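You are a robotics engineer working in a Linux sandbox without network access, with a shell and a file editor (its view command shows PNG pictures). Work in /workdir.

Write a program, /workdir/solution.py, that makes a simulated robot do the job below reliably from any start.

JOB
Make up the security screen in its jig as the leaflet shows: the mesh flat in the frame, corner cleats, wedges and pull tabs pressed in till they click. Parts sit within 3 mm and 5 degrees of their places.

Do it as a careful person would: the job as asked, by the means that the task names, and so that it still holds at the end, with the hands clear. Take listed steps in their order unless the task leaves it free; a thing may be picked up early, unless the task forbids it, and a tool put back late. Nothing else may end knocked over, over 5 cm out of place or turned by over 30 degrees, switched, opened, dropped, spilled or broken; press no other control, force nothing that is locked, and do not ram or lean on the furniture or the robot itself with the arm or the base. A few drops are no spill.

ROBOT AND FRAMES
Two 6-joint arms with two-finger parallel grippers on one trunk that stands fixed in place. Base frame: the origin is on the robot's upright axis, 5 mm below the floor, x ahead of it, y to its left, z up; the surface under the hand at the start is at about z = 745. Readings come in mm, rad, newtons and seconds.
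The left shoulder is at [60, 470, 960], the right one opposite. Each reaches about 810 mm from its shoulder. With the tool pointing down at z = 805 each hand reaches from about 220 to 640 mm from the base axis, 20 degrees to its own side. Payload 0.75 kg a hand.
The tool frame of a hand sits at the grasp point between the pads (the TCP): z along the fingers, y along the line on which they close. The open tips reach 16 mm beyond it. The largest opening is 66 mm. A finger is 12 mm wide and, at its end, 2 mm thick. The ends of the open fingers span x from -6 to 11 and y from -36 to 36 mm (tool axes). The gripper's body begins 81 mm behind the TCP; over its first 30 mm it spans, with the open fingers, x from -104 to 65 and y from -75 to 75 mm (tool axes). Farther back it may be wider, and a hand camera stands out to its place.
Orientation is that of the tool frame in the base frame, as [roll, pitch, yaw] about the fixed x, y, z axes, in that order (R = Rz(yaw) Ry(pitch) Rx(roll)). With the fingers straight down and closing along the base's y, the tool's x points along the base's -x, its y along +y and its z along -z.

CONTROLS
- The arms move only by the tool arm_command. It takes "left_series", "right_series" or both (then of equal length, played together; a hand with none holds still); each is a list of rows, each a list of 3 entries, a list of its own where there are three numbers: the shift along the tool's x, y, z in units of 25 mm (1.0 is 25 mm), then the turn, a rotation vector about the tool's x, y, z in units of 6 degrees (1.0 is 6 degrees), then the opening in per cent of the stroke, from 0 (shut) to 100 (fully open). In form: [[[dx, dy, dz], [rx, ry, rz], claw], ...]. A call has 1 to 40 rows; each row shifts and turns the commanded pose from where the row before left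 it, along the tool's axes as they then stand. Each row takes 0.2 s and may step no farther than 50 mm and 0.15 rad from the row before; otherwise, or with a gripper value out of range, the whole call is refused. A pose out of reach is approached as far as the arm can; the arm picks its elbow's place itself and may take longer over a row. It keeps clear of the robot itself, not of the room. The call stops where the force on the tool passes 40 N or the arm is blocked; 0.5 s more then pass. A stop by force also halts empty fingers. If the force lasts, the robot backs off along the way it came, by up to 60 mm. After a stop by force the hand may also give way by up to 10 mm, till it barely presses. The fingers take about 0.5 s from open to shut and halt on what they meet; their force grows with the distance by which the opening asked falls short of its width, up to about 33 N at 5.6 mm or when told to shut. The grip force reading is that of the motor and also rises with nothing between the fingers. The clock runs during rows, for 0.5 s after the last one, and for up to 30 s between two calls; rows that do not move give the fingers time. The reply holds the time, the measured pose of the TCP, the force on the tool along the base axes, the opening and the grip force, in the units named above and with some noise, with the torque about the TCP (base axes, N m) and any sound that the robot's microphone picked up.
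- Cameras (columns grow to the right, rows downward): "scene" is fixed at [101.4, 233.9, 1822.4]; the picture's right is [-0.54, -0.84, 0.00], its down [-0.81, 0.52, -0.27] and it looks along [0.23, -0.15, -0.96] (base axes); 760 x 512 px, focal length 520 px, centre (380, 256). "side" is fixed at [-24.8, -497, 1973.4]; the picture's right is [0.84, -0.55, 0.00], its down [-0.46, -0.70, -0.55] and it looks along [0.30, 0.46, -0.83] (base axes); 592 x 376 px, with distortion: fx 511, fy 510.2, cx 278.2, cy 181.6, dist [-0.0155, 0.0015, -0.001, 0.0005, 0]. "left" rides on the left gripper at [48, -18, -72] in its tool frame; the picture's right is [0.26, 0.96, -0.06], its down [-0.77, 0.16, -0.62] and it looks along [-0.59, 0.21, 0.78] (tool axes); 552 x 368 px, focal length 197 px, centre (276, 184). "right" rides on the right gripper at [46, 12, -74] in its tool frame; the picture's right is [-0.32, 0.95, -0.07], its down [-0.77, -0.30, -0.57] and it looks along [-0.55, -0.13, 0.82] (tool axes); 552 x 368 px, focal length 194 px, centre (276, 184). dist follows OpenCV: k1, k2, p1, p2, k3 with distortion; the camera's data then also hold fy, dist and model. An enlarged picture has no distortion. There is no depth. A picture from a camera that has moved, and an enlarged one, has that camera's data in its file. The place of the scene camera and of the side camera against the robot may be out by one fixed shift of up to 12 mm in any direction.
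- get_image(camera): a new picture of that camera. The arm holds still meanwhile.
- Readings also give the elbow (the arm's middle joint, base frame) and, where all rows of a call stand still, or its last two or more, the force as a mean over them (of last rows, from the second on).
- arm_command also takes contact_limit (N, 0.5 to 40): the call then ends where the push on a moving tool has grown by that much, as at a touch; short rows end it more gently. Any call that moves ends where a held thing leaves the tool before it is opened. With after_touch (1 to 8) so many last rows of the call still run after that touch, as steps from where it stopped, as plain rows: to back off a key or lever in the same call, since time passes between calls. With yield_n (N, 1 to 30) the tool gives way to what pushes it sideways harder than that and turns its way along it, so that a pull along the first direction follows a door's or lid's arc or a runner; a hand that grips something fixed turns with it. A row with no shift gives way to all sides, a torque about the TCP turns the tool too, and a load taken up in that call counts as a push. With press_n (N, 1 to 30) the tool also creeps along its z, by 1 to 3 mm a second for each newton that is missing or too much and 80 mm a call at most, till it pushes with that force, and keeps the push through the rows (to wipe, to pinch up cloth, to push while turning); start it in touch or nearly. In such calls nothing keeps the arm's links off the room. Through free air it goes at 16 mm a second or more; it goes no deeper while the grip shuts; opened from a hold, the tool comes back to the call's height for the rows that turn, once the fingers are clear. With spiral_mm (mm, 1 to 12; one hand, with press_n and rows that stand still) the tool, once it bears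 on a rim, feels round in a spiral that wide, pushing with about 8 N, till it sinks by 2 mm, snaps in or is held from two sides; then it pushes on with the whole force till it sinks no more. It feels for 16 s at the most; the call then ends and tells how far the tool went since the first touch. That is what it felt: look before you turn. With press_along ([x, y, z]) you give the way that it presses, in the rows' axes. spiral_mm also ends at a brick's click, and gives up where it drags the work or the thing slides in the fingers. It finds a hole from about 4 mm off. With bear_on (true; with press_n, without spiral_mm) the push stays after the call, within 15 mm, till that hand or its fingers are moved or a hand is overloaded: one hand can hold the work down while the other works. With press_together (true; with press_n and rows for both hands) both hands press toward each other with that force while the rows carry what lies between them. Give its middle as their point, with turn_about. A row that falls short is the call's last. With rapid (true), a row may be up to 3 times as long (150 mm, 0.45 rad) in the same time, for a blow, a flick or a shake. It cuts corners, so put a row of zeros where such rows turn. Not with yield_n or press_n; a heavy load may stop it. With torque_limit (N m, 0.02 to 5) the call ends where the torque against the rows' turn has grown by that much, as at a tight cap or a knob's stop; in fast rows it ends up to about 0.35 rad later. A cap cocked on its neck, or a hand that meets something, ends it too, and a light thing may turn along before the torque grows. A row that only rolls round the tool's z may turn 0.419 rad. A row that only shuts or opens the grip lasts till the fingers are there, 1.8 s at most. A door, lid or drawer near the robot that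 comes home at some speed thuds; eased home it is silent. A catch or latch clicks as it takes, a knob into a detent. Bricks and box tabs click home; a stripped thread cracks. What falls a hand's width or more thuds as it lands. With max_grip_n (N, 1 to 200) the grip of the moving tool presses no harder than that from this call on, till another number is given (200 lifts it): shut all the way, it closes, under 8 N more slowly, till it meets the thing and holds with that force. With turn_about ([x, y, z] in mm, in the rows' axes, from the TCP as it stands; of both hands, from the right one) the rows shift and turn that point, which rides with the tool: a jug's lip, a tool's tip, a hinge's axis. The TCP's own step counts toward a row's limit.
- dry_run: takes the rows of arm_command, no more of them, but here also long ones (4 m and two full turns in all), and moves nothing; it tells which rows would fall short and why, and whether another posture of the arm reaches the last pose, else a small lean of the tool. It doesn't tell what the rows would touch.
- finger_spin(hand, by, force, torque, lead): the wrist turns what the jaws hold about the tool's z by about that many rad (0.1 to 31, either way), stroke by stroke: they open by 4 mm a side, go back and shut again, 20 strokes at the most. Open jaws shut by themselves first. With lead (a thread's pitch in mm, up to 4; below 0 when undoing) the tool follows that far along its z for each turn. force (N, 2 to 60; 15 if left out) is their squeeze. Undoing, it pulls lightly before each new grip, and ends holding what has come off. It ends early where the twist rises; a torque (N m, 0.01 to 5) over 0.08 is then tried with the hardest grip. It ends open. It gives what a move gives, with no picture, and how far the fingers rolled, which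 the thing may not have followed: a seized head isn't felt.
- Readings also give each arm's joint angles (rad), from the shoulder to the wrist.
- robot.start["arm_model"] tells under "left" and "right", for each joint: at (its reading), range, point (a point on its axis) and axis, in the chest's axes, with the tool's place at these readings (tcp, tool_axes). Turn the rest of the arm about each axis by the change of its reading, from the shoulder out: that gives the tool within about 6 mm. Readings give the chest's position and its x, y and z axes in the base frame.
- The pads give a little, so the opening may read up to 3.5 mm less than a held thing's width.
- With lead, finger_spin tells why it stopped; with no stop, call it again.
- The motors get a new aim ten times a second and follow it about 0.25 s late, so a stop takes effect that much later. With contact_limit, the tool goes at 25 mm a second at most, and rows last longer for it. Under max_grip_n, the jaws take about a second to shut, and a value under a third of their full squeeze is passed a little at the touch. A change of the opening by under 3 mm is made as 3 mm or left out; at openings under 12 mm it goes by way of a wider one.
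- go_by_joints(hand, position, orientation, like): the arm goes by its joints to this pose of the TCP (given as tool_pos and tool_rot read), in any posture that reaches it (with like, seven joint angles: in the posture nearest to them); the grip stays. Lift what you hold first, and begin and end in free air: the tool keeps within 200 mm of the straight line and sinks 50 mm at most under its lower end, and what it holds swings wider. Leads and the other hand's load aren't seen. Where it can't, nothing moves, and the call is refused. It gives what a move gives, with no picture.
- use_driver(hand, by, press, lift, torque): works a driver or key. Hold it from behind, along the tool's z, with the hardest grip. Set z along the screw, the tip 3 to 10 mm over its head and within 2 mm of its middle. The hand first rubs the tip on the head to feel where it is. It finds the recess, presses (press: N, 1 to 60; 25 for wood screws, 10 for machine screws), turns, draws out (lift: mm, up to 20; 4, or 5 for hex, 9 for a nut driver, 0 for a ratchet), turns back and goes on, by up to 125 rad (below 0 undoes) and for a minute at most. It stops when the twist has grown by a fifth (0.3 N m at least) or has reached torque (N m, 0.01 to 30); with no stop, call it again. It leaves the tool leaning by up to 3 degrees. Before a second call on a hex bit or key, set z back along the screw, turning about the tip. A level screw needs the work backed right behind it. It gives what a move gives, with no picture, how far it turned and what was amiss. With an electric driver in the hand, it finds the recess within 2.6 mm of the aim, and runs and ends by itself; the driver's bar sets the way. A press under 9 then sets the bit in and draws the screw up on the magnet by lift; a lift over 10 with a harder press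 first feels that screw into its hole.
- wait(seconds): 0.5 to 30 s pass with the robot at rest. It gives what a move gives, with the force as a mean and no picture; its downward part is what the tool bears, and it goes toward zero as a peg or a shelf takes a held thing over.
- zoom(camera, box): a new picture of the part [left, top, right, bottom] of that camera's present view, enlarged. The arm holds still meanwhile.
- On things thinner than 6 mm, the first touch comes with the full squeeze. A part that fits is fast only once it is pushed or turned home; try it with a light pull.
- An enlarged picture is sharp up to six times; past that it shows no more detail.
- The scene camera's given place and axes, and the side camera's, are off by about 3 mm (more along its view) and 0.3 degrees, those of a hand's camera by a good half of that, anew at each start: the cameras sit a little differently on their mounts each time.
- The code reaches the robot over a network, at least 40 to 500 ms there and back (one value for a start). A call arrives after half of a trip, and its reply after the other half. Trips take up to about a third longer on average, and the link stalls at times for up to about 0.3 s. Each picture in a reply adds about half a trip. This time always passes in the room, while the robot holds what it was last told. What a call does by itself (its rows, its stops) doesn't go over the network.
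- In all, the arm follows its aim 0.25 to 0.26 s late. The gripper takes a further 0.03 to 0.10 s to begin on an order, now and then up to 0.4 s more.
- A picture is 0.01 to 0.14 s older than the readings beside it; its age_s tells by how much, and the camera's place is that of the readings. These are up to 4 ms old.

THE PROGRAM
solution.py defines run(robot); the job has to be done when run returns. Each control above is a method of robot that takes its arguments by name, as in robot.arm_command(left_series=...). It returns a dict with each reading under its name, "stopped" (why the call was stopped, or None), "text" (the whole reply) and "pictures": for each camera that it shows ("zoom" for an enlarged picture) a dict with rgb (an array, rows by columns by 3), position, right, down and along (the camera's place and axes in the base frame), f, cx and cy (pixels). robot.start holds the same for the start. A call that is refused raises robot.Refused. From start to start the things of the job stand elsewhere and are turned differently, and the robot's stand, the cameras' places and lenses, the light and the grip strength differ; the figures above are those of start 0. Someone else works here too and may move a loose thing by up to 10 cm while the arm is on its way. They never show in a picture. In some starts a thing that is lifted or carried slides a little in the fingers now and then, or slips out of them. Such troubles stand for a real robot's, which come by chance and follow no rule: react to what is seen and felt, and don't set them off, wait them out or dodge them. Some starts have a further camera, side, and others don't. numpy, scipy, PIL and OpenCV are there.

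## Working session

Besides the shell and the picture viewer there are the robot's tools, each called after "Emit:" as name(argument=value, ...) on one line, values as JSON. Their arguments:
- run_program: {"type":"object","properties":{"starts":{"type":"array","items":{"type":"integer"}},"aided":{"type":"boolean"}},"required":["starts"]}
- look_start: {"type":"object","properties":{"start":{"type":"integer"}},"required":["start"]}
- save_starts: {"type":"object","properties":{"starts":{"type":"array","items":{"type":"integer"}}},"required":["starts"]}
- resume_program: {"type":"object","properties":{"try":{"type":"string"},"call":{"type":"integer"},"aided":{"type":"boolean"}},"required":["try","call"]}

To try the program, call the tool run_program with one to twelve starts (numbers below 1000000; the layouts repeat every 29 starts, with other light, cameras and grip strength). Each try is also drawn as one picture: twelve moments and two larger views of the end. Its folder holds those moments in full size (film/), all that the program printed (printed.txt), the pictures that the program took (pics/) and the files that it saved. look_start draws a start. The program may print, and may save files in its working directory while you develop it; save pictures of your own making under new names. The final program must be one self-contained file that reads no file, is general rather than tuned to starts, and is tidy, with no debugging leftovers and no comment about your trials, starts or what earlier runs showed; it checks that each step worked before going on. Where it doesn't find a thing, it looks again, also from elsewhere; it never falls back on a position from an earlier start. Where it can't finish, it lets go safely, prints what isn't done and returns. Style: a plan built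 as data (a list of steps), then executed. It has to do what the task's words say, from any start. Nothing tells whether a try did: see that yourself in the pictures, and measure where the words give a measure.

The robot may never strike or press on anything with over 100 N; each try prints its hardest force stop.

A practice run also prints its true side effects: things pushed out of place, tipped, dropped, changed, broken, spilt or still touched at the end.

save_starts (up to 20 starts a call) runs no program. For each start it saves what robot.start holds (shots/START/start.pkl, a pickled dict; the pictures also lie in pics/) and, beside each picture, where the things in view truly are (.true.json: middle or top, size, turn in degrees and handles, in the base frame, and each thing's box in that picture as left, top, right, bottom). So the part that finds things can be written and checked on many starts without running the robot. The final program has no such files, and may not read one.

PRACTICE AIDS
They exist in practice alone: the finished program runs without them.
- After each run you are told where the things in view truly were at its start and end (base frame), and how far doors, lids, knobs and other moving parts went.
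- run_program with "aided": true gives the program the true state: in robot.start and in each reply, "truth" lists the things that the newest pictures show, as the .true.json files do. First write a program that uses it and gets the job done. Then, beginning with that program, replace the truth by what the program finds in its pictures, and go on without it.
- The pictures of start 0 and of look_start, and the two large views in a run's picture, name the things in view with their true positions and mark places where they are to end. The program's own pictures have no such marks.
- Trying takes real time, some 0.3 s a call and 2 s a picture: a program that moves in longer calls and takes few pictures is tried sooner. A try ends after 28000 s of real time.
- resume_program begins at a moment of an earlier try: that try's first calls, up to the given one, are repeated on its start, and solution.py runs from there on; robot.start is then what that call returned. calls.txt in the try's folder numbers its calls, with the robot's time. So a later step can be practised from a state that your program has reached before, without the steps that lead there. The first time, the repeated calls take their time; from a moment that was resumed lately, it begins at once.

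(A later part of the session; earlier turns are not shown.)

```bash
cd /workdir && cat src/d_bench.py
```

```text
# ---------------------------------------------------------------- what lies on the bench

# faces: the ways a part can lie, the usual ones first; tint: the weights of log colour that make it stand out.
Kind = namedtuple('Kind', 'name shape outline count symmetric tint faces rare_faces')
YELLOWISH, GREENISH, LIGHT, DIM = (1.0, 0.3, -0.9), (-1.3, 1.4, -0.25), (0.3, 0.3, 0.3), (-0.35, -0.2, -0.05)
TABLE_HEIGHT = 742.0
HALF_TURN = turn(np.pi * Z)


def rolled(*angles):
    return [turn(angle * DEG * X) for angle in angles]


def trapezium(length, width, mitre=0.0):
    x, y = length / 2, width / 2
    return np.array([(-x, -y), (x, -y), (x - mitre, y), (mitre - x, y), (-x, -y)])


def part_kinds(scale):
    """The kinds of loose things, the large ones first."""
    angle = np.array([(-24, -24), (24, -24), (24, -9), (-9, -9), (-9, 24), (-24, 24), (-24, -24)])
    flat, toppled, anyhow = (rolled(0), []), (rolled(0), rolled(180, 90)), (rolled(0, 49, 90, 180), [])
    rows = (('board', board_solids(), trapezium(140, 156), 1, True, YELLOWISH, *flat),
            ('mesh', mesh_solids(), trapezium(178, 118), 1, True, DIM, *flat),
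            ('long bar', bar_solids(FRAME_LONG, False), trapezium(239, 36, 36), 2, False, GREENISH, *toppled),
            ('short bar', bar_solids(FRAME_SHORT, True), trapezium(179, 36, 36), 2, False, GREENISH, *toppled),
            ('long wedge', wedge_solids(103.5, 92), trapezium(207, 16), 2, True, DIM, *anyhow),
            ('short wedge', wedge_solids(57, 56.4), trapezium(114, 16), 2, True, DIM, *anyhow),
            ('cleat', cleat_solids(), angle, 4, False, LIGHT, *toppled),
            ('tab', tab_solids(), trapezium(28, 28), 2, True, DIM, rolled(90, 0), []))
    return {name: Kind(name, Shape(solids, scale), outline * scale, *rest) for name, solids, outline, *rest in rows}


class Thing:
    """A loose thing, with the covariance of its pose about its middle."""

    def __init__(self, kind, pose, doubt):
        self.kind, self.pose, self.doubt = kind, pose, doubt
        self.clicked = self.seated = False

    @property
    def body(self):
        return Body(self.kind.shape, self.pose)

    @property
    def middle(self):
        return apply(self.pose, self.kind.shape.middle)


def corners_of(body):
    return apply(body.pose, body.shape.corners)


def lying(shape, face, x, y, yaw, floor):
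    """The pose of a shape that lies on the given face, with its middle above (x, y)."""
    pose = turn(yaw * Z) @ face @ shift(-shape.middle)
    return shift(x, y, floor - apply(pose, shape.corners)[:, 2].min()) @ pose


class Plan:
    """A picture as seen from straight above, for finding outlines."""
    STEP, CORNER, SIZE = 2.5, np.array([100.0, -800.0]), (340, 640)
    PLACES = np.moveaxis(np.indices(SIZE), 0, -1) * STEP + CORNER

    def __init__(self, view):
        self.view, self.height = view, TABLE_HEIGHT + 10
        pixels = view.project(np.dstack([self.PLACES, np.full(self.SIZE, self.height)]))[0]
        shown, outward = view.shows(pixels), (np.abs(self.PLACES - (450, 0)) / (150, 500)).max(2)
        self.tones = cv2.GaussianBlur(np.log(sample(view.rgb, pixels) + 20), (0, 0), 0.9)
        self.tones -= np.median(self.tones[shown & (outward < max(1, np.percentile(outward[shown], 10)))], axis=0)
        reach = np.min([np.linalg.norm(self.PLACES - point[:2], axis=2) for point in SHOULDERS.values()], 0)
        self.free = shown & (reach < 780) & (self.PLACES[..., 0] > 195) & (np.abs(self.PLACES[..., 1] - 30) < 660)
        self.ground = np.full(self.SIZE, -0.08, np.float32)

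    @classmethod
    def cells(cls, points):
        return np.round((points[..., :2] - cls.CORNER) / cls.STEP).astype(np.int32)

    @classmethod
    def area(cls, points):
        """The cells within the hull of the points."""
        mask = np.zeros(cls.SIZE, np.uint8)
        return cv2.fillConvexPoly(mask, cv2.convexHull(cls.cells(points)[:, ::-1]), 1).astype(bool)

    @classmethod
    def read(cls, grid, points):
        return grid[tuple(np.moveaxis(np.clip(cls.cells(points), 0, np.subtract(cls.SIZE, 1)), -1, 0))]

    def lifted(self, place, height):
        """Where a thing that shows at this place of the plan really is, if it is that high."""
        eye = self.view.pose[:3, 3]
        return eye[:2] + (place - eye[:2]) * (eye[2] - height) / (eye[2] - self.height)

    def shows_at(self, thing, place, yaw):
        """Whether an outline lies where the thing is known to be."""
        ways = 4 if thing.kind.name in ('tab', 'board') else 1 + thing.kind.symmetric
        swing = abs(wrap(ways * (heading(thing.pose) - yaw))) / ways * thing.kind.shape.radius
        gap = np.linalg.norm(self.lifted(place, thing.middle[2]) - thing.middle[:2])
        return max(gap, swing) < (15 if thing.kind.name in ('mesh', 'board') else 6)

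    def cover(self, body):
        """Rules out what the body hides."""
        eye, corners = self.view.pose[:3, 3], corners_of(body)
        stretch = (eye[2] - self.height) / np.maximum(eye[2] - corners[:, 2:], 20)
        self.free &= ~self.area(eye + (corners - eye) * stretch)

    def note(self, thing):
        """Takes in a thing that has been found.  Wedges lie on the board, which is a lighter ground than the table."""
        if thing.kind.name == 'board':
            self.ground[self.area(corners_of(thing.body))] = -0.4
        else:
            self.cover(thing.body)

    def outlines(self, corners, tint, count, yaws, where=True):
        """The best (score, place, yaw) at which a line through the corners shows, with the tint to its left."""
        slope = np.array(np.gradient(np.maximum(self.tones @ np.float32(tint), self.ground)))
        slope /= np.sqrt((slope ** 2).sum(0) + 0.02 ** 2)
        radius = np.linalg.norm(corners, axis=1).max()
        rim = int(radius / self.STEP) + 3
        slope = np.pad(slope, ((0, 0), (rim, rim), (rim, rim)))
        best, angles = np.zeros(self.SIZE, np.float32), np.zeros(self.SIZE)
        for yaw in np.arange(*yaws, 3.5 / radius):
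            turned, sides = np.asarray(corners) @ turn(yaw * Z)[:2, :2].T, []
            for a, b in zip(turned, turned[1:]):
                inward = np.float32(unit(b - a)[::-1] * (-1, 1))
                field = inward[0] * slope[0] + inward[1] * slope[1]
                points = np.linspace(a, b, 4 + int(np.linalg.norm(b - a) / 22))[1:-1] - inward
                cells = np.round(points / self.STEP).astype(int) + rim
                sides.append(sum(field[i:i + self.SIZE[0], j:j + self.SIZE[1]] for i, j in cells) / len(cells))
            score = 0.6 * sum(sides) / len(sides) + 0.4 * np.minimum.reduce(sides)
            angles[score > best] = yaw
            best = np.maximum(best, score)
        best, found = best * self.free * where, []
        for _ in range(count):
            cell = np.unravel_index(best.argmax(), self.SIZE)
            found.append((best[cell], self.PLACES[cell], angles[cell]))
            best[np.linalg.norm(self.PLACES - self.PLACES[cell], axis=2) < 15] = 0
        return found


class Bench:
    """The jig and the things around it, as the scene camera shows them."""

    def __init__(self, robot):
        self.robot = robot
        self.things, self.lost, self.vain_searches = [], [], Counter()
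        self.fixtures = {f'trunk {k}': Body(Shape([solid]), np.eye(4)) for k, solid in enumerate(trunk_solids())}
        self.overview = self.scale = self.kinds = self.footprints = None

    @property
    def jig(self):
        return self.fixtures['jig'].pose

    def bodies(self, *but):
        return [*self.fixtures.values(), *(thing.body for thing in self.things if thing not in but)]

    def of_kind(self, name):
        return [thing for thing in self.things if thing.kind.name == name]

    def loose(self, name):
        return [thing for thing in self.of_kind(name) if not thing.seated]

    def on_jig(self, point):
        return (np.abs(apply(inv(self.jig), point)) < self.fixtures['jig'].shape.high)[:2].all()

    def lose(self, thing):
        self.things.remove(thing)
        self.lost.append(thing)

    def prepared(self, view, kind, point):
        return view.woven(point, self.on_jig(point)) if kind.name == 'mesh' else view

    def look(self):
        self.overview = View(self.robot.get_image(camera='scene')['pictures']['scene'])
        return Plan(self.overview)

    def close_up(self, point, radius):
        view = self.overview
        pixel, depth = view.project(point)
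        half = view.size * np.clip(view.focal * (radius + 15) / depth / view.size[1], 1 / 12, 1 / 2)
        pixel = np.clip(pixel, half, view.size - half)
        box = np.clip(np.r_[pixel - half, pixel + half], 0, np.tile(view.size, 2))
        return View(self.robot.zoom(camera='scene', box=box.tolist())['pictures']['zoom'])

    def find_jig(self):
        """Finds the jig, whose apparent size gives the size of all parts, and the leaflet behind it."""
        plan, trials = self.look(), []
        for scale in (0.94, 0.98, 1.02, 1.06):
            trials.append((*plan.outlines(trapezium(280, 220) * scale, YELLOWISH, 1, (0, np.pi))[0], scale))
        _, place, yaw, scale = max(trials, key=lambda trial: trial[0])
        pose = shift(*place, TABLE_HEIGHT + PLATE * scale) @ turn((yaw - np.pi) * Z)
        view = self.close_up(pose[:3, 3], 185)
        eye = view.pose[:3, 3]
        for size in (5.0, 1.0):
            ray = np.r_[unit(pose[:3, 3] - eye), 0, 0, 0] * 5 * size
            doubt = doubt_of(size, (0.02, 0.02, 0.3 * size)) + np.outer(ray, ray)
            found = match([(view, [])], [Body(Shape(jig_solids(), scale), pose)], pose[:3, 3], doubt)
            pose = found.motion @ pose
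            ratio = (eye[2] - TABLE_HEIGHT) / (eye[2] - pose[2, 3] + PLATE * scale)
            pose[:3, 3], scale = eye + ratio * (pose[:3, 3] - eye), scale * ratio
        if found.share < 0.35:
            raise Trouble('the jig is not to be seen')
        self.scale, self.kinds = scale, part_kinds(scale)
        self.fixtures['jig'] = Body(Shape(jig_solids(), scale), pose)

        behind = (plan.PLACES - pose[:2, 3]) @ pose[:2, :2]
        where = (np.abs(behind[..., 0]) < 250) & (behind[..., 1] > 110) & (behind[..., 1] < 330)
        lower_edge = [(x, 0) for x in (-215, -100, 0, 100, 215)]
        score, place, yaw = plan.outlines(lower_edge, LIGHT, 1, (-120 * DEG, -60 * DEG), where)[0]
        if score > 0.2:
            self.fixtures['leaflet'] = Body(Shape(leaflet_solids()), shift(*place, TABLE_HEIGHT) @ turn(yaw * Z))

    def floor_under(self, points, *but):
        """The height of the known surface under each point."""
        eye = np.r_[np.mean(points, 0)[:2], 1e5]
        rays, heights = np.c_[points[:, :2], np.full(len(points), TABLE_HEIGHT)] - eye, np.full(len(points), TABLE_HEIGHT)
        for shape, pose in self.bodies(*but):
            hit, length = shape.cast(apply(inv(pose), eye), rays @ pose[:3, :3])[:2]
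            heights[hit] = np.maximum(heights[hit], eye[2] + length * rays[hit, 2])
        return heights

    def free_places(self, thing, face):
        """Poses in which the thing could lie firmly on the table or on the work, and how awkward they are."""
        shape, jig = thing.kind.shape, self.fixtures['jig']
        worktop, work, heights = Plan.area(self.footprints), Plan.area(corners_of(jig)), np.full(Plan.SIZE, TABLE_HEIGHT)
        heights[work] = self.floor_under(Plan.PLACES[work], thing)
        for body in self.bodies(thing, *(other for other in self.things if other.seated)):
            if body is not jig:
                heights[Plan.area(corners_of(body))] = np.inf
        points = shape.points[np.argsort(shape.rank)[:60]]
        spread = apply(lying(shape, face, 0, 0, 0, 0), points)[:, :2]
        ends = np.c_[spread > 0.4 * spread.max(0), spread < 0.4 * spread.min(0)]
        found = []
        for level in (0, PLATE, PLATE + STOP_HEIGHT, PLATE + BAR_HEIGHT):
            floor = TABLE_HEIGHT + level * self.scale
            room = cv2.distanceTransform(np.uint8(heights < floor + 1), cv2.DIST_L2, 3) * Plan.STEP * worktop
            middles = Plan.PLACES[::6, ::6][((room > 10) & (work | (level == 0)))[::6, ::6]]
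            poses = np.array([lying(shape, face, 0, 0, yaw * DEG, floor) for yaw in range(0, 360, 10)])
            poses = (np.array([shift(x, y, 0) for x, y in middles]).reshape(-1, 1, 4, 4) @ poses).reshape(-1, 4, 4)
            outline = points @ poses[:, :2, :3].transpose(0, 2, 1) + poses[:, None, :2, 3]
            least, borne = Plan.read(room, outline).min(1), Plan.read(heights, outline) > floor - 1
            costs = (np.linalg.norm(poses[:, :2, 3] - self.jig[:2, 3], axis=1) / 1500 + 0.5 * (level > 0)
                     + 2 * np.maximum(1 - least / 40, 0) ** 2 + 0.8 * (1 - borne.mean(1)))
            firm = (least > 8) & (borne @ ends).all(1)
            found.append((poses[firm], costs[firm]))
        return (np.concatenate(column) for column in zip(*found))

    def support(self, kind, face, place, yaw):
        """The height of what a thing at this place would lie on, and whether it would lie level."""
        shape = kind.shape
        if kind.name == 'board':
            return TABLE_HEIGHT, True
        if kind.name == 'mesh' and 'rest' not in self.fixtures:
            return TABLE_HEIGHT + REST_HEIGHT, True
        floors = self.floor_under(apply(lying(shape, face, *place, yaw, 0), shape.points[shape.rank < 0.1]))
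        low, floor = np.percentile(floors, (20, 75))
        for board in self.of_kind('board'):
            parallel = abs(wrap(4 * (yaw - heading(board.pose)))) < 4 * 8 * DEG
            on_it = np.abs(apply(inv(board.pose), np.r_[place, 0])[:2]).max() < 80 * self.scale
            if 'wedge' in kind.name and parallel and on_it and face[2, 2] > 0.99:
                return TABLE_HEIGHT + BOARD_FLOOR * self.scale, True
        return floor, floor - low < 1

    def examine(self, plan, kind, place, yaw, faces):
        """Takes a closer look at an outline; gives the share of edges that fit, and the thing."""
        shape, trials, view = kind.shape, [], None
        for face in faces:
            floor, level = self.support(kind, face, place, yaw)
            lean = 1.0 if level else 4.0
            x, y = plan.lifted(place, floor + 0.7 * np.ptp(apply(face, shape.corners)[:, 2]))
            if not view:
                view = self.close_up([x, y, floor], shape.radius) if plan.view is self.overview else plan.view
                view = self.prepared(view, kind, [x, y, floor])
            ways = 4 if shape.radius < 45 or kind.name == 'board' else 2
            for way in range(ways // 2 if kind.symmetric and abs(face[2, 2]) > 0.99 else ways):
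                pose = lying(shape, face, x, y, yaw + way * 2 * np.pi / ways, floor)
                axes = turn(heading(pose) * Z)
                roll = 4.0 if kind.name == 'tab' else 0.5 * lean ** 2
                slack = 9.0 if kind.name in ('mesh', 'board') else 4.0
                doubt = doubt_of((slack, slack, 0.2 * lean ** 2), (roll, 0.1 * lean ** 2, 220 / shape.radius), axes)
                found = match([(view, self.bodies())], [Body(shape, pose)], apply(pose, shape.middle), doubt)
                left = doubt_of((1.5 * lean, 1.5 * lean, lean), (2 * roll + 2, lean, 50 / shape.radius), axes)
                usual = 0.15 * found.count * (face is kind.faces[0])
                trials.append((found.score + usual, found.share, Thing(kind, found.motion @ pose, left)))
            if level and floor > TABLE_HEIGHT + 1 and trials[0][1] > 0.6:
                break
        return max(trials, key=lambda trial: trial[0])[1:]

    def find(self, plan, kind, before):
        """Adds the things of this kind that the plan shows; those known from before need no closer look."""
        doubtful = []
        for thing in self.of_kind(kind.name):
            plan.note(thing)
        wanted = kind.count - len(self.of_kind(kind.name))
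        yaws = (0, np.pi * (2 - kind.symmetric))
        for score, place, yaw in plan.outlines(kind.outline, kind.tint, 14, yaws) if wanted else []:
            if not wanted or score < 0.4 or not plan.read(plan.free, place):
                continue
            same = [thing for thing in before if thing.kind is kind and plan.shows_at(thing, place, yaw)]
            share, thing = (1, same[0]) if same else self.examine(plan, kind, place, yaw, kind.faces)
            if share < 0.45 and score > 0.7 and kind.rare_faces:
                share, thing = self.examine(plan, kind, place, yaw, kind.faces + kind.rare_faces)
            misled = sum(other.kind is kind and np.linalg.norm(other.middle - thing.middle) < 10 for other in self.lost)
            merit = score + 2 * share - 0.2 * misled
            if merit > 1.1 if kind.name == 'board' else merit > 2.0 and score > 0.7 and not misled:
                self.things.append(thing)
                wanted -= 1
                plan.note(thing)
            elif merit > 1.8 - 0.15 * self.vain_searches[kind.name]:
                doubtful.append((merit, place, thing))
        for _, place, thing in sorted(doubtful, key=lambda row: -row[0]):
            if wanted and plan.read(plan.free, place):
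                self.things.append(thing)
                plan.note(thing)
                wanted -= 1

    def survey(self):
        """Finds all loose things anew, but for those on the jig, which the hands have seen better."""
        plan, before = self.look(), self.things
        self.things = [thing for thing in before if self.on_jig(thing.middle)]
        if 'leaflet' in self.fixtures:
            plan.cover(self.fixtures['leaflet'])
        for kind in self.kinds.values():
            self.find(plan, kind, before)
        for board in set(self.of_kind('board')) - set(before):
            self.things.remove(board)
            self.things.append(self.examine(plan, board.kind, board.middle[:2], heading(board.pose), rolled(0))[1])
        for mesh in self.of_kind('mesh'):
            under = shift(*mesh.middle[:2], TABLE_HEIGHT) @ turn(heading(mesh.pose) * Z)
            self.fixtures.setdefault('rest', Body(Shape(rest_solids()), under))
        if self.footprints is None:
            self.footprints = np.vstack([corners_of(self.fixtures['jig']), *(corners_of(t.body) for t in self.things)])
```

```bash
cd /workdir && cat src/h_work.py
```

```text
# ---------------------------------------------------------------- the work

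PADS = np.array([(x, y, 15.0) for x in (-25, 30) for y in (-15, 15)])
MOST_ROUNDS, MOST_KNOCKS, MOST_SEARCHES = 16, 4, 4
LIGHT_PUSH, FIRM_PUSH = 6.0, 30.0


def nearest_alike(thing, seat):
    return min(alike(thing.kind, seat), key=lambda pose: stride(pose, thing.pose))


def misfit(thing, seat):
    """How far the thing's corners are from their places at most: sideways, and in height."""
    gaps = apart(thing.pose, nearest_alike(thing, seat), thing.kind.shape.corners)
    return gaps[:2].max(), gaps[2]


class Fitter:
    """Carries out the steps of the plan with whichever arm suits."""

    def __init__(self, robot):
        self.bench, self.arms = Bench(robot), [Arm(robot, side) for side in SHOULDERS]
        self.parked, self.calibrated = set(), set()
        self.step = self.move = None
        self.shunned = []

    # ---- getting about

    def park(self, arm):
        if arm not in self.parked:
            way = np.sign(SHOULDERS[arm.side][1])
            pose = shift(190, way * 660, 1030) @ turn(way * 0.9 * Z) @ DOWN
            arm.anchor()
            arm.follow(*route(arm, pose, self.bench.bodies(arm.load)))
            self.parked.add(arm)

    def travel(self, arm, pose):
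        for other in self.arms:
            if other is not arm:
                self.park(other)
        self.parked.discard(arm)
        arm.arrive(pose, route(arm, pose, self.bench.bodies(arm.load)))

    def nearest_arm(self, point):
        return min(self.arms, key=lambda arm: np.linalg.norm(point - SHOULDERS[arm.side]) + 60 * (arm in self.parked))

    # ---- looking

    def survey(self):
        for arm in self.arms:
            self.park(arm)
        if 'jig' not in self.bench.fixtures:
            self.bench.find_jig()
        self.bench.survey()

    def surroundings(self, arm, *but):
        if arm.load:
            arm.load.pose = arm.pose @ arm.load_in_tool
        return [arm.fingers, *self.bench.bodies(*but)]

    def look(self, arm):
        """A picture from the hand, placed by the jig and the parts that are known to sit in it."""
        view, bench = arm.picture(), self.bench
        if np.linalg.norm((arm.pose - bench.jig)[:2, 3]) < 240:
            seated = [thing for thing in bench.things if thing.seated and thing.kind.name != 'mesh']
            landmarks = [bench.fixtures['jig'], *(thing.body for thing in seated)]
            others = [body for body in self.surroundings(arm, *seated) if body is not landmarks[0]]
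            arm.calibration.learn(view, arm.camera, arm.pose[:3, 3], landmarks, others, least=0.4)
        return view

    def calibrate(self, arm):
        """Looks at the jig in several postures of the wrist."""
        if arm in self.calibrated:
            return
        x, y = self.bench.jig[:2, 3] - SHOULDERS[arm.side][:2]
        toward = shift(*SHOULDERS[arm.side][:2], self.bench.jig[2, 3]) @ turn(np.arctan2(y, x) * Z)
        near = min(np.hypot(x, y) - 60, 540)
        arm.opening = Arm.STROKE
        postures = ((-60, 0, 110, 20, 0, 0), (0, 50, 85, 25, 15, 60), (-20, -50, 80, 5, -15, -60),
                    (20, 0, 75, 30, -15, 10), (0, 0, 75, 0, 10, 120))
        for out, aside, up, lean, roll, spin in postures:
            self.travel(arm, toward @ shift(near + out, aside, up) @ turn(DEG * np.array([roll, -lean, 0]))
                        @ turn(spin * DEG * Z) @ DOWN)
            arm.learn_fingers(self.look(arm))
        self.calibrated.add(arm)

    def refind(self, arm, thing):
        """Finds a loose thing with the hand's camera."""
        view = self.bench.prepared(self.look(arm), thing.kind, thing.middle)
        found = arm.calibration.learn(view, arm.camera, thing.middle, [thing.body], self.surroundings(arm, thing),
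                                      thing.doubt, 0.35)
        if not found:
            raise Lost(thing, 'is not where it was')
        thing.pose = found.motion @ thing.pose

    def inspect(self, arm, thing):
        """Goes to look at a thing from above."""
        self.calibrate(arm)
        arm.opening = Arm.STROKE
        self.travel(arm, viewpoint(arm, thing.middle, 60))
        self.refind(arm, thing)

    def search(self, kind):
        """The loose parts of a kind; if the scene camera has found none, the hands look for one."""
        bench = self.bench
        spots = [thing.middle for thing in bench.lost[-1:] + bench.of_kind('board')] + [bench.jig[:3, 3]]
        spots += [(x, y) for y in (500, 300, 100, -100, -300, -480) for x in (330, 540)]
        for x, y, *_ in spots:
            point = np.array([x, y, TABLE_HEIGHT])
            arm = self.nearest_arm(point)
            if not bench.loose(kind.name) and hand_fits(viewpoint(arm, point, 140), 0, bench.bodies()):
                self.calibrate(arm)
                arm.opening = 0
                self.travel(arm, viewpoint(arm, point, 140))
                bench.find(Plan(self.look(arm)), kind, [])
        if not bench.loose(kind.name):
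            bench.vain_searches[kind.name] += 1
            raise Trouble(f'no {kind.name} is to be found')
        return bench.loose(kind.name)

    def watch_load(self, arm, play=1.0, roll=0.4):
        """Finds where the load sits in the fingers: about where it did, or slid some way along the pads."""
        view, thing = self.look(arm), arm.load
        sights = [(view, self.surroundings(arm, thing))]
        little = doubt_of(play * np.array([0.3, 0.1, 0.3]), (roll, 0.5 * play, 0.15 * play), arm.pose)
        steady, slid = (match(sights, [thing.body], apply(arm.pose, TIP - 4 * Z), little + more)
                        for more in (0, doubt_of((4, 0, 3), (1, 8, 0), arm.pose)))
        thing.pose = (slid if slid.score > steady.score + 7 else steady).motion @ thing.pose
        arm.load_in_tool = inv(arm.pose) @ thing.pose

    def watch_sheet(self, thing):
        """Finds the mesh on the frame, from two opposite sides."""
        sights = []
        for pose in alike(thing.kind, thing.pose):
            for _, arm, grip, _ in itertools.islice(holds(self.arms, [pose], sheet_views(), self.bench.bodies()), 1):
                self.calibrate(arm)
                arm.opening = grip.opening
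                self.travel(arm, pose @ grip.pose)
                sights.append((self.look(arm).woven(thing.middle, True), self.surroundings(arm, thing)))
        found = sights and match(sights, [thing.body], thing.middle, thing.doubt)
        if not found or found.share < 0.3:
            raise Lost(thing, 'is not to be seen on the frame')
        thing.pose = found.motion @ thing.pose

    # ---- handling

    def pick(self, move):
        _, arm, thing, grip, *_ = move
        self.calibrate(arm)
        arm.opening = grip.opening
        self.travel(arm, shift((grip.depth + 28) * Z) @ thing.pose @ grip.pose)
        for _ in range(2):
            self.refind(arm, thing)
            arm.settle(shift((grip.depth + 5) * Z) @ thing.pose @ grip.pose, PADS, (1.2, 1.2, 2.0))
        arm.sink((arm.tip - apply(thing.pose @ grip.pose, TIP))[2])
        arm.grip(0)
        if not -3.5 < arm.width - grip.width < 3:
            self.shunned.append(grip.pose)
            raise Lost(thing, 'was missed by the fingers')
        offset = twist_between(inv(grip.pose), inv(arm.pose) @ thing.pose, TIP) * (1, 0, 1, 1, 1, 0)
        arm.load, arm.load_in_tool, arm.load_width = thing, twisted(inv(grip.pose), offset, TIP), arm.width
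        arm.glide(35 * Z, 9.0)
        self.watch_load(arm, 4.0, 2 + np.arccos(min(np.abs(grip.pose[:3, 1]).max(), 1)) / DEG / 2)

    def bring(self, move, height, slack=1.0):
        """Holds the load at this height exactly above its goal."""
        _, arm, thing, grip, goal, _ = move
        corners = thing.kind.shape.corners

        def target():
            """At the end of the arm's reach, the load is left to droop."""
            level = goal @ inv(arm.load_in_tool)
            tilt = rotvec(goal @ grip.pose @ inv(level)) * (1, 1, 0)
            for share in (0, 0.3, 0.6, 1):
                pose = turn(share * tilt, apply(level, TIP)) @ level
                if np.allclose(arm.joints_for(pose), arm.calibration.joints(pose)):
                    dip = (apply(goal, corners) - apply(pose @ arm.load_in_tool, corners))[:, 2].max()
                    return shift((height + dip) * Z) @ pose
            raise Trouble(f'the arm cannot get the {thing.kind.name} there as it is held')

        self.travel(arm, shift(18 * Z) @ target())
        self.watch_load(arm)
        for attempt in range(6):
            tolerance = slack * 1.12 ** attempt * np.array([0.5, 0.5, 1.4])
            arm.settle(target(), apply(arm.load_in_tool, corners), tolerance)
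            self.watch_load(arm)
            if (apart(arm.pose, target(), apply(arm.load_in_tool, corners)) < 1.5 * tolerance).all():
                return
        raise Trouble(f'the {thing.kind.name} does not come to rest above its place')

    def lower(self, move, beyond=0.0):
        """Lowers the load till it is at its goal where the fingers hold it."""
        arm = move.arm
        arm.sink((arm.tip - apply(move.goal @ inv(arm.load_in_tool), TIP))[2] + beyond)

    def release(self, arm):
        arm.load.pose, arm.load = arm.pose @ arm.load_in_tool, None
        arm.grip(arm.width + RELEASE_ROOM + 1)
        arm.glide(30 * Z, 8.0)

    def set_down(self, move):
        _, arm, thing, _, goal, _ = move
        shape = thing.kind.shape
        self.bring(move, 6.0, 3.0)
        self.lower(move, 0.8)
        self.release(arm)
        face = min(thing.kind.faces, key=lambda face: np.linalg.norm((face - goal)[2, :3]))
        floor = corners_of(Body(shape, goal))[:, 2].min()
        thing.pose = lying(shape, face, *thing.middle[:2], heading(thing.pose), floor)
        thing.doubt = doubt_of((2.5, 2.5, 0.7), (2, 1, 3), turn(heading(thing.pose) * Z))

    def touch(self, arm, thing, grip):
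        """Sets the fingertips down on the thing; gives how much higher than expected they met it."""
        self.calibrate(arm)
        arm.opening, pose = grip.opening, thing.pose @ grip.pose
        self.travel(arm, shift(25 * Z) @ pose)
        self.look(arm)
        arm.settle(shift(8 * Z) @ pose, PADS, (1.2, 1.2, 2.0))
        arm.sink((arm.tip - apply(pose, TIP))[2] + 2.5)
        return (arm.tip - apply(pose, TIP))[2]

    # ---- the manners of a move

    def relay(self, move):
        self.pick(move)
        self.set_down(move)

    def haul(self, move):
        _, arm, thing, grip, goal, _ = move
        self.touch(arm, thing, grip)
        start = arm.pose
        arm.drag(goal @ inv(thing.pose) @ start, LIGHT_PUSH)
        twist = twist_between(start, arm.pose, apply(start, TIP)) * (1, 1, 0, 0, 0, 1)
        thing.pose, way = twisted(thing.pose, twist, apply(start, TIP)), np.linalg.norm(twist[:3])
        thing.doubt = doubt_of((1.5 + way / 8, 1.5 + way / 8, 0.7), (1, 1, 1 + way / 12))
        arm.glide(30 * Z, 8.0)

    def seat(self, move):
        _, arm, thing, grip, goal, _ = move
        self.pick(move)
        move = move._replace(goal=goal @ shift(-self.step.outward * Y))
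        for _ in range(4):
            self.bring(move, self.step.height)
            clicks = arm.clicks
            self.lower(move)
            arm.press(LIGHT_PUSH)
            self.watch_load(arm, 2.0, 2.0)
            if arm.clicks > clicks or misfit(thing, goal)[1] < 4.5:
                break
            arm.glide(15 * Z)
        else:
            raise Trouble(f'the {thing.kind.name} does not go in')
        thing.clicked = self.step.clicks and (arm.clicks > clicks or arm.press(FIRM_PUSH))
        self.release(arm)
        thing.doubt = doubt_of(1.5, (2, 1.5, 1.5), thing.pose)
        if not thing.clicked:
            self.refind(arm, thing)

    def spread(self, move):
        """Takes the mesh by its faces and lays it on the frame, far edge first."""
        _, arm, thing, grip, goal, _ = move
        self.inspect(arm, thing)
        thing.doubt, arm.opening = doubt_of(1.0, 0.7), grip.opening
        outside, under, *tilting = sheet_path(thing.body, grip, False)
        self.travel(arm, outside)
        arm.settle(outside, PADS, (2.0, 2.0, 2.0))
        self.look(arm)
        arm.glide((under - arm.pose)[:3, 3])
        in_tool = inv(grip.pose) @ shift((apply(under, TIP) - arm.tip) * (1, 1, 0) @ thing.pose[:3, :3])
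        arm.grip(LOOSE)
        arm.follow(*((arm.joints_for(pose), 9.0) for pose in tilting))
        arm.grip(0)
        arm.load, arm.load_in_tool, arm.load_width = thing, in_tool, arm.width
        arm.glide(35 * Z, 9.0)
        self.look(arm)
        outside, *tilting = sheet_path(Body(thing.kind.shape, goal), grip._replace(pose=inv(arm.load_in_tool)), True)
        self.travel(arm, shift(25 * Z) @ tilting[-1])
        self.look(arm)
        arm.settle(shift(15 * Z) @ tilting[-1], apply(arm.load_in_tool, thing.kind.shape.corners), (1.5, 1.5, 3.0))
        self.look(arm)
        arm.glide((tilting[-1] - arm.pose)[2, 3] * Z)
        arm.load = None
        arm.grip(LOOSE)
        self.look(arm)
        arm.follow(*((arm.joints_for(pose), 9.0) for pose in tilting[-2::-1]))
        self.look(arm)
        arm.glide((outside - tilting[0])[:3, 3])
        arm.glide(30 * Z, 8.0)
        thing.pose, thing.doubt = shift(1.3 * Z) @ goal, doubt_of((5, 5, 1), (1, 1, 3))

    # ---- finishing a part that has been put in

    def press_home(self, thing, seat):
        """Presses on the part where it stands highest, till it sits; tells whether it does."""
        spots = top_spots(thing.kind)
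        for attempt in range(4):
            aside, high = misfit(thing, seat)
            if thing.clicked or aside < 2.5 and high < 2.5 and (attempt == 3 or not self.step.clicks):
                return True
            weighted = [(*spot, cost - apply(thing.pose, spot)[2] / 2) for *spot, cost in spots]
            hold = next(holds(self.arms, [thing.pose], touches(weighted), self.bench.bodies(thing)), None)
            if not hold or attempt == 3 or aside > 4 or high > 6:
                break
            self.touch(hold.arm, thing, hold.grip)
            thing.clicked = hold.arm.press(FIRM_PUSH + 3 * attempt if self.step.clicks else 2 * LIGHT_PUSH)
            hold.arm.glide(30 * Z, 8.0)
            pressed = apply(hold.grip.pose, TIP)
            spots = [(*spot, cost + 3 * (np.linalg.norm(spot - pressed) < 10)) for *spot, cost in spots]
            if not thing.clicked:
                self.refind(hold.arm, thing)
        return False

    def ease_in(self, thing, seat):
        """Slides the mesh on the frame till it drops into its recess; tells whether it has."""
        goal = nearest_alike(thing, seat)
        for _ in range(6):
            thing.pose = lying(thing.kind.shape, np.eye(4), *thing.middle[:2], heading(thing.pose), goal[2, 3] + 1)
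            thing.doubt = doubt_of((4, 4, 0.8), (1, 0.7, 2), goal)
            self.watch_sheet(thing)
            aside, high = misfit(thing, goal)
            if aside < 1.4 and high < 1.7:
                return True
            way = np.clip((inv(thing.pose) @ goal)[:3, 3], -0.5, 0.5) * (2, 2, 0)
            spots = [(*spot, cost - spot @ way / 60) for *spot, cost in top_spots(thing.kind)]
            hold = next(holds(self.arms, [thing.pose], touches(spots, 45), self.bench.bodies(thing)), None)
            if not hold:
                break
            twist = twist_between(thing.pose, goal @ shift(1.5 * way)) * (1, 1, 0, 0, 0, 1)
            self.haul(Move(0, hold.arm, thing, hold.grip, twisted(thing.pose, twist), 'haul'))
        raise Trouble('the mesh does not drop into its recess')

    # ---- the steps

    def advance(self):
        """Does the next thing that the step needs; tells whether the step is done."""
        bench, step = self.bench, self.step
        seat = bench.jig @ shift((bench.scale - 1) * step.place[:3, 3]) @ step.place
        things = self.search(bench.kinds[step.kind])
        things = [thing for thing in things if bench.on_jig(thing.middle)] or things
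        for thing in things:
            if misfit(thing, seat)[0] < 25 and step.finish(self, thing, seat):
                thing.pose, thing.seated = nearest_alike(thing, seat), True
                return True
        self.move = step.choose(bench, self.arms, things, seat, self.shunned)
        if not self.move:
            self.inspect(self.nearest_arm(things[0].middle), things[0])
            raise Trouble(f'no hand can take the {step.kind} as it lies')
        if self.move.manner == 'haul':
            self.inspect(self.move.arm, self.move.thing)
        getattr(self, self.move.manner)(self.move)
        return False

    def free_hands(self):
        """Lays down what the hands hold, and lifts them clear."""
        for arm in set(self.arms) - self.parked:
            with contextlib.suppress(Trouble):
                if arm.load:
                    arm.glide(20 * Z)
                    self.set_down(put_aside(self.bench, self.move))
            if arm.load:
                corners = corners_of(Body(arm.load.kind.shape, arm.pose @ arm.load_in_tool))
                arm.sink(max((corners[:, 2] - self.bench.floor_under(corners, arm.load)).min(), 1))
                self.release(arm)
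            else:
                arm.grip(arm.width + 12)
                arm.glide(30 * Z, 8.0)

    def carry_out(self, step):
        """Works at the step till it has been checked as done; after trouble, it begins again with a new look."""
        self.step, self.shunned = step, []
        troubled, stale = False, not any(thing.seated for thing in self.bench.of_kind(step.kind))
        for _ in range(MOST_ROUNDS):
            try:
                if troubled:
                    self.free_hands()
                if troubled or stale:
                    self.survey()
                troubled = stale = False
                if self.advance():
                    return
            except Trouble as trouble:
                print(f'{step.title}: {trouble}')
                troubled = True
                if isinstance(trouble, Lost):
                    self.bench.lose(trouble.thing)
                elif self.move:
                    self.shunned.append(self.move.grip.pose)
            if sum(arm.knocks for arm in self.arms) >= MOST_KNOCKS:
                raise Trouble('the arms keep meeting something')
            if self.bench.vain_searches[step.kind] >= MOST_SEARCHES:
                break
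        raise Trouble('it has not worked after many attempts')


# ---------------------------------------------------------------- the plan

# place: in the jig's frame; the part is lined up at this height above it, and this far outward, before it goes in.
Step = namedtuple('Step', 'title kind place clicks choose finish height outward',
                  defaults=(False, part_move, Fitter.press_home, 13.0, 0.0))
NEAR, RIGHT, FAR, LEFT = range(4)


def frame_side(side, inward=0.0, up=0.0, along=0.0):
    """A pose on one side of the frame, in the jig's frame."""
    half, reach = (FRAME_LONG, FRAME_SHORT)[::SIDES[side % 2]]
    return turn(side * np.pi / 2 * Z) @ shift(along * half, inward - reach, up)


PLAN = [
    Step('far long bar', 'long bar', frame_side(FAR)),
    Step('near long bar', 'long bar', frame_side(NEAR)),
    Step('left short bar', 'short bar', frame_side(LEFT), height=19.0, outward=1.2),
    Step('right short bar', 'short bar', frame_side(RIGHT), height=19.0, outward=1.2),
    Step('far left cleat', 'cleat', frame_side(LEFT, 0, 6.2, -1), clicks=True),
    Step('far right cleat', 'cleat', frame_side(FAR, 0, 6.2, -1), clicks=True),
    Step('near right cleat', 'cleat', frame_side(RIGHT, 0, 6.2, -1), clicks=True),
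    Step('near left cleat', 'cleat', frame_side(NEAR, 0, 6.2, -1), clicks=True),
    Step('mesh', 'mesh', shift(BAR_LEDGE * Z), choose=sheet_move, finish=Fitter.ease_in),
    Step('far long wedge', 'long wedge', frame_side(FAR, 24.1, 7), clicks=True),
    Step('near long wedge', 'long wedge', frame_side(NEAR, 24.1, 7), clicks=True),
    Step('right short wedge', 'short wedge', frame_side(RIGHT, 24.1, 7), clicks=True),
    Step('left short wedge', 'short wedge', frame_side(LEFT, 24.1, 7), clicks=True),
    Step('left pull tab', 'tab', frame_side(LEFT, 8.6, 6.2), clicks=True, height=20.0),
    Step('right pull tab', 'tab', frame_side(RIGHT, 8.6, 6.2), clicks=True, height=20.0),
]


def run(robot):
    fitter, done = Fitter(robot), 0
    try:
        for step in PLAN:
            fitter.carry_out(step)
            done += 1
    except (Trouble, robot.Refused) as trouble:
        print(f'Giving up: {trouble}.')
    with contextlib.suppress(Trouble, robot.Refused):
        fitter.free_hands()
        for arm in fitter.arms:
            fitter.park(arm)
    print('Not done: ' + ', '.join(step.title for step in PLAN[done:]) if PLAN[done:] else 'The screen is made up.')
```

```bash
cd /workdir && cat src/e_kin.py src/f_arm.py
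```

```text
# ---------------------------------------------------------------- kinematics

UPPER_ARM, CRANK, FOREARM, HAND = 305.85, 0.196, 300.0, 199.75
JOINT_LOW = np.array([-2.9, -1.7, 0.25, -2.9, 0.2, -2.9])
JOINT_HIGH = np.array([2.9, 1.168, 2.64, 2.9, 2.09, 2.9])
DOWN = np.diag([-1.0, 1, -1, 1])
PLINTH_CORNER = (160, 590, 819)
HAND_BALLS = np.array([(x, side * y, z, radius) for side in SIDES
                       for x, y, z, radius in ((4, 35, -86, 62), (-103, 19, -117, 35), (1, 38, -41, 49))])


def chain(side, joints):
    """The tool pose, and the twist about the tool's origin that each joint makes."""
    pose, origins, axes = shift(SHOULDERS[side]), [], []
    angles = joints + np.array([0, CRANK, -CRANK, 0, 0, 0])
    for angle, axis, length in zip(angles, (Z, Y, Y, Z, Y, Z), (0, UPPER_ARM, FOREARM, 0, 0, HAND)):
        origins.append(pose[:3, 3])
        axes.append(pose[:3, :3] @ axis)
        pose = pose @ turn(angle * axis) @ shift(length * Z)
    return pose, np.c_[np.cross(axes, pose[:3, 3] - origins), axes].T


def joints_of(side, poses):
    """The joint angles for one or many tool poses; the elbow is straight where they are out of reach."""
    wrist = poses[..., :3, 3] - HAND * poses[..., :3, 2] - SHOULDERS[side]
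    x, y, z = np.moveaxis(wrist, -1, 0)
    cosine = (x * x + y * y + z * z - UPPER_ARM ** 2 - FOREARM ** 2) / (2 * UPPER_ARM * FOREARM)
    waist, bend = np.arctan2(y, x), np.arccos(np.clip(cosine, -1, 1))
    lean = np.arctan2(np.hypot(x, y), z) - np.arctan2(FOREARM * np.sin(bend), UPPER_ARM + FOREARM * np.cos(bend))
    forearm = Rotation.from_euler('ZY', np.stack([waist, lean + bend], -1)).as_matrix()
    hand = np.swapaxes(forearm, -1, -2) @ poses[..., :3, :3]
    return np.stack([waist, lean - CRANK, bend + CRANK, np.arctan2(hand[..., 1, 2], hand[..., 0, 2]),
                     np.arccos(np.clip(hand[..., 2, 2], -1, 1)), np.arctan2(hand[..., 2, 1], -hand[..., 2, 0])], -1)


def plinth_room(side, joints):
    """How far the hand is from where the robot would hold it back from its plinth, for many sets of joint angles."""
    waist, shoulder, elbow = joints.T[:3]
    upper, fore = (Rotation.from_euler('ZY', np.c_[waist, shoulder + bend]) for bend in (CRANK, elbow))
    wrist = SHOULDERS[side] + upper.apply(UPPER_ARM * Z) + fore.apply(FOREARM * Z)
    hand = fore.as_matrix() @ Rotation.from_euler('ZYZ', joints[:, 3:]).as_matrix()
    centres = wrist[:, None] + (HAND_BALLS[:, :3] + HAND * Z) @ hand.transpose(0, 2, 1)
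    return (np.linalg.norm(np.maximum(np.abs(centres) - PLINTH_CORNER, 0), axis=2) - HAND_BALLS[:, 3]).min(1)


class Calibration:
    """Where the tool and its camera truly are for given joint readings; it learns from each picture."""
    OFFSETS, SAG, BASE, SCALE, CAMERA = slice(0, 6), slice(6, 10), slice(10, 16), 16, slice(17, 23)
    DOUBTS = np.r_[0.012, 0.012, 0.012, 0.04, 0.04, 0.05, 0.005, 0.005, 0.012, 0.005,
                   [8.0] * 3, [0.005] * 3, 0.006, [1.6] * 3, [0.003] * 3]
    ANCHOR = np.array([480.0, 0.0, 760.0])

    def __init__(self, side, mount):
        self.side, self.mount = side, mount
        self.values, self.covariance = np.zeros_like(self.DOUBTS), np.diag(self.DOUBTS ** 2)
        self.last_place = self.ANCHOR

    def errors(self, joints, values):
        """True joint angles less their readings."""
        _, shoulder, elbow, roll, pitch, _ = np.moveaxis(joints, -1, 0)
        fore = np.sin(shoulder + elbow)
        loads = (np.sin(shoulder + CRANK), fore, -fore * np.sin(roll) * np.sin(pitch),
                 fore * np.cos(roll) * np.cos(pitch) + np.cos(shoulder + elbow) * np.sin(pitch))
        errors = np.zeros_like(joints) + values[self.OFFSETS]
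        errors[..., 1:5] += np.stack(loads, -1) * values[self.SAG]
        return errors

    def base(self, values):
        return twisted(np.eye(4), values[self.BASE], self.ANCHOR)

    def in_world(self, pose, values):
        return self.base(values) @ shift((pose[:3, 3] - self.ANCHOR) * values[self.SCALE]) @ pose

    def tool(self, joints):
        return self.in_world(chain(self.side, joints + self.errors(joints, self.values))[0], self.values)

    def camera_in_tool(self, values):
        return twisted(self.mount, values[self.CAMERA])

    def camera(self, joints, values):
        tool = chain(self.side, joints + self.errors(joints, values))[0]
        return self.in_world(tool @ self.camera_in_tool(values), values)

    def joints(self, poses):
        """The readings at which the tool truly has these poses."""
        poses = inv(self.base(self.values)) @ poses
        poses[..., :3, 3] = self.ANCHOR + (poses[..., :3, 3] - self.ANCHOR) / (1 + self.values[self.SCALE])
        true = joints_of(self.side, poses)
        return true - self.errors(true - self.values[self.OFFSETS], self.values)

    def rates(self, camera, pivot):
        """The twist of a camera pose, given as a function of the values, for a change of each value."""
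        pose, steps = camera(self.values), np.diag(self.DOUBTS * 0.01)
        return np.array([twist_between(pose, camera(self.values + step), pivot) / step.sum() for step in steps]).T

    def wander(self, place):
        """The scene camera's map is not quite true to scale, so it holds less well far from the last look."""
        self.covariance[self.BASE, self.BASE] += doubt_of(0.003 * np.linalg.norm(place - self.last_place), 0)
        self.last_place = place

    def learn(self, view, camera, pivot, landmarks, others, play=doubt_of(0.25, 0.08), least=0.45):
        """Corrects the values and the view's pose by where the landmarks show, given the play that they have.

        The match that is returned holds the motion that remains for the landmarks; it is None if they don't show.
        """
        rates = self.rates(camera, pivot)
        doubt = 2 * rates @ self.covariance @ rates.T + play + doubt_of(0.7, 0.25)
        before = view.pose = camera(self.values)
        found = match([(view, others)], landmarks, pivot, doubt)
        if found.share < least or found.count < 15:
            return None
        seen = -twist_between(np.eye(4), found.motion, pivot)
        damping = np.linalg.inv(np.eye(6) + 0.2 * found.information @ play) * 0.2
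        pull = damping @ (found.information + np.linalg.inv(doubt)) @ seen
        self.covariance = np.linalg.inv(np.linalg.inv(self.covariance) + rates.T @ damping @ found.information @ rates)
        self.values = self.values + self.covariance @ rates.T @ pull
        view.pose = camera(self.values)
        return found._replace(motion=view.pose @ inv(before) @ found.motion)


# ---------------------------------------------------------------- moving an arm

def stride(first, second):
    """The length of a step between two tool poses; a turn counts like the arc of a 330 mm lever."""
    twist = twist_between(first, second)
    return max(np.linalg.norm(twist[:3]), 330 * np.linalg.norm(twist[3:]))


class Arm:
    """One arm with its gripper and camera.  Poses are the tool's true ones, on the scene camera's map.

    Friction makes each joint trail its command by a lag that depends on the way it last moved; the lags are
    learnt as the arm goes and added to the commands.  The joints are springs, so a force is a further offset.
    """
    STROKE, READING_SIGNS = 65.9, {'left': (-1, 1, 1, -1, 1, -1), 'right': 1}
    FAST, BRISK, SLOW = 36.0, 15.0, 5.0
    HOOK = np.array([14, 26, 24, 24, 24, 26]) / 1000
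    LAG_LIMIT = np.array([25, 55, 55, 60, 45, 35]) / 1000
    STIFFNESS = np.array([100, 260, 200, 25, 100, 18]) * 1000.0

    def __init__(self, robot, side):
        self.robot, self.side = robot, side
        self.joints = self.width = None
        self.clicks, self.knocks, self.adrift = 0, 0, True
        self.note(robot.start)
        self.aim, self.opening = chain(side, self.joints)[0], self.STROKE
        self.calibration = Calibration(side, inv(self.aim) @ View(robot.start['pictures'][side]).told)
        self.lags = np.array([[-5, -30, -13, -2, -3, -5], [5, -5, -2, 2, 3, 5]]) / 1000
        self.ways = np.zeros(6)
        self.load = self.load_in_tool = self.load_width = None

    def note(self, reply):
        """Takes in the readings; gives the reason if the robot stopped."""
        pose = shift(reply[f'{self.side}_tool_pos'])
        pose[:3, :3] = Rotation.from_euler('xyz', reply[f'{self.side}_tool_rot']).as_matrix()
        self.joints, self.width = joints_of(self.side, pose), reply[f'{self.side}_grip_width']
        self.clicks += bool(re.search('heard.*(snap|click)', reply['text']))
        self.adrift |= 'out of reach' in reply['text']
        return reply['stopped']

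    @property
    def pose(self):
        return self.calibration.tool(self.joints)

    @property
    def tip(self):
        return apply(self.pose, TIP)

    @property
    def fingers(self):
        return Body(finger_shape(round(2 * self.width) / 2), self.pose)

    def joints_for(self, pose):
        return np.clip(self.calibration.joints(pose), JOINT_LOW, JOINT_HIGH)

    def give(self, force):
        """The offsets of the joints' commands that make the fingertips push with this force."""
        pose, rates = chain(self.side, self.joints)
        return rates.T @ np.r_[force, np.cross(pose[:3, :3] @ TIP, force)] / self.STIFFNESS

    def lose_aim(self):
        self.aim, self.adrift = chain(self.side, self.joints + self.lags.mean(0))[0], True

    def anchor(self):
        """Restates the commanded pose, which a stop leaves unknown.  The tool has to be in free air."""
        if self.adrift:
            self.lose_aim()
            angles = Rotation.from_matrix(self.aim[:3, :3]).as_euler('xyz')
            posture = np.insert(self.joints * self.READING_SIGNS[self.side], 2, 0)
            with contextlib.suppress(self.robot.Refused):
                self.adrift = bool(self.note(self.robot.go_by_joints(
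                    hand=self.side, position=self.aim[:3, 3].tolist(), orientation=angles.tolist(), like=posture.tolist())))

    def send(self, aims, touching=False):
        """Commands these poses in turn; tells whether all went through.  Only an intended touch may stop them."""
        rows, claw = [], float(np.clip(100 * self.opening / self.STROKE, 0, 100))
        for aim in aims:
            count = int(stride(self.aim, aim) / 48) + 1
            for step in [twist_between(self.aim, aim) / count] * count:
                row, self.aim = inv(self.aim) @ twisted(self.aim, step), twisted(self.aim, step)
                rows.append([(row[:3, 3] / 25).tolist(), (rotvec(row) / (6 * DEG)).tolist(), claw])
        for first in range(0, len(rows), 40):
            stop = self.note(self.robot.arm_command(**{f'{self.side}_series': rows[first:first + 40]})) or ''
            if stop:
                self.lose_aim()
            if self.load and ('left the tool' in stop or self.width < self.load_width - 4):
                thing, self.load = self.load, None
                raise Lost(thing, 'slipped out of the fingers')
            if stop and not touching:
                self.knocks += 1
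                raise Trouble(f'the {self.side} arm was {stop.split(";")[0]}')
            if stop:
                return False
        return True

    def follow(self, *legs, force=np.zeros(3), touching=False):
        """Goes straight in joint space along legs of (joints, mm a row)."""
        start, aims, give = self.joints, [], self.give(force)
        for end, pace in legs:
            poses = [chain(self.side, joints)[0] for joints in np.linspace(start, end, 5)]
            count = max(1, round(4 * max(map(stride, poses, poses[1:])) / pace))
            for joints in np.linspace(start, end, count + 1)[1:]:
                self.ways = np.clip(self.ways + (end - start) / count / 0.0015, -1, 1)
                lag = self.lags.mean(0) + self.ways * (self.lags[1] - self.lags[0]) / 2
                aims.append(chain(self.side, joints + lag + give)[0])
            start = end
        return self.send(aims, touching)

    def arrive(self, pose, legs=()):
        """Comes down on the pose through free air with every joint on the move, and learns the lags from it."""
        goal = self.joints_for(pose)
        back = self.joints_for(shift(14 * Z) @ pose) - goal
        rising = (back < 0.004).astype(int)
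        hook = goal + (1 - 2 * rising) * np.maximum(np.abs(back), self.HOOK)
        self.anchor()
        self.follow(*legs, (hook, self.BRISK), (hook, self.BRISK), (goal, 9.0))
        miss = goal - self.joints
        if np.abs(miss).max() > 0.08:
            self.lose_aim()
            self.knocks += 1
            raise Trouble(f'the {self.side} arm did not get where it was sent')
        if not self.adrift:
            change = np.clip(miss, -0.015, 0.015) * np.where(rising == [[0], [1]], 0.6, 0.2)
            self.lags = np.clip(self.lags + change, -self.LAG_LIMIT, self.LAG_LIMIT)

    def settle(self, pose, points, tolerance):
        """Repeats the arrival until these points of the tool frame lie within the tolerance, which widens."""
        for attempt in range(10):
            if (apart(self.pose, pose, points) < np.multiply(tolerance, 1.14 ** attempt)).all():
                return
            self.arrive(pose)
        raise Trouble(f'the {self.side} arm does not come to rest where it should')

    def glide(self, step, pace=SLOW):
        """Shifts the tool in a straight line; it may touch things on the way."""
        count = int(np.linalg.norm(step) / 25) + 1
        legs = [(self.joints_for(shift(step * (k + 1) / count) @ self.pose), pace) for k in range(count)]
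        return self.follow(*legs, touching=True)

    def sink(self, depth):
        """Lowers the fingertips by this much, or till they bear lightly on something."""
        height = self.tip[2] - depth
        going = self.glide(-depth * Z)
        for _ in range(2):
            if going and self.tip[2] > height + 1.0:
                going = self.send([shift(max(height - self.tip[2], -2.5) * Z) @ self.aim], touching=True)

    def press(self, most):
        """Bears down ever harder, up to about this force or till something clicks, and lets off again."""
        start, give, clicks, tip = joints_of(self.side, self.aim), self.give(-Z), self.clicks, self.tip
        for force in np.linspace(0, most, int(np.ceil(most / 6)) + 1)[1:]:
            if not self.send([chain(self.side, start + (force - less) * give)[0] for less in (2.5, 0)], touching=True):
                return self.clicks > clicks
            if self.clicks > clicks or np.linalg.norm(self.tip - tip) > 9:
                break
        self.send([chain(self.side, start + share * force * give)[0] for share in (0.6, 0.3, 0)], touching=True)
        return self.clicks > clicks

    def drag(self, pose, load):
        """Takes the tool to the pose with the fingertips bearing on something, pulling as much as friction asks."""
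        goal, pull = apply(pose, TIP), np.zeros(3)
        way = unit((goal - self.tip) * (1, 1, 0))
        for _ in range(10 + int(np.linalg.norm(goal - self.tip) / 8)):
            tip, left = self.tip, twist_between(self.pose, pose, self.tip) * (1, 1, 0, 1, 1, 1)
            step = left * min(1, 15 / max(np.linalg.norm(left[:3]), 1))
            joints = self.joints_for(twisted(self.pose, step, tip))
            if not self.follow((joints, self.SLOW), force=pull - load * Z, touching=True):
                return
            short = (tip + step[:3] - self.tip) * (1, 1, 0)
            pull += unit(short) * min(0.5 + 0.2 * np.linalg.norm(short), 1.5)
            if (goal - self.tip) @ way < 0.4 or np.linalg.norm(pull) > 1.3 * load or abs(goal - self.tip)[2] > 9:
                break
        self.follow((self.joints, self.SLOW), force=-load * Z, touching=True)

    def grip(self, opening):
        self.opening = opening
        self.send([self.aim] * 2)

    def picture(self):
        view = View(self.robot.get_image(camera=self.side)['pictures'][self.side])
        self.joints = joints_of(self.side, view.told @ inv(self.calibration.mount))
        view.pose = self.camera(self.calibration.values)
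        self.calibration.wander(self.pose[:3, 3])
        return view

    def camera(self, values):
        return self.calibration.camera(self.joints, values)

    def learn_fingers(self, view):
        """Finds the camera's place on the gripper from how it sees the fingers."""
        tips, roots = (Body(finger_shape(self.width, FINGER_SECTIONS[k:k + 2]), np.eye(4)) for k in (0, 1))
        self.calibration.learn(view, self.calibration.camera_in_tool, TIP, [tips], [roots], doubt_of(0.5, 0.2))
```

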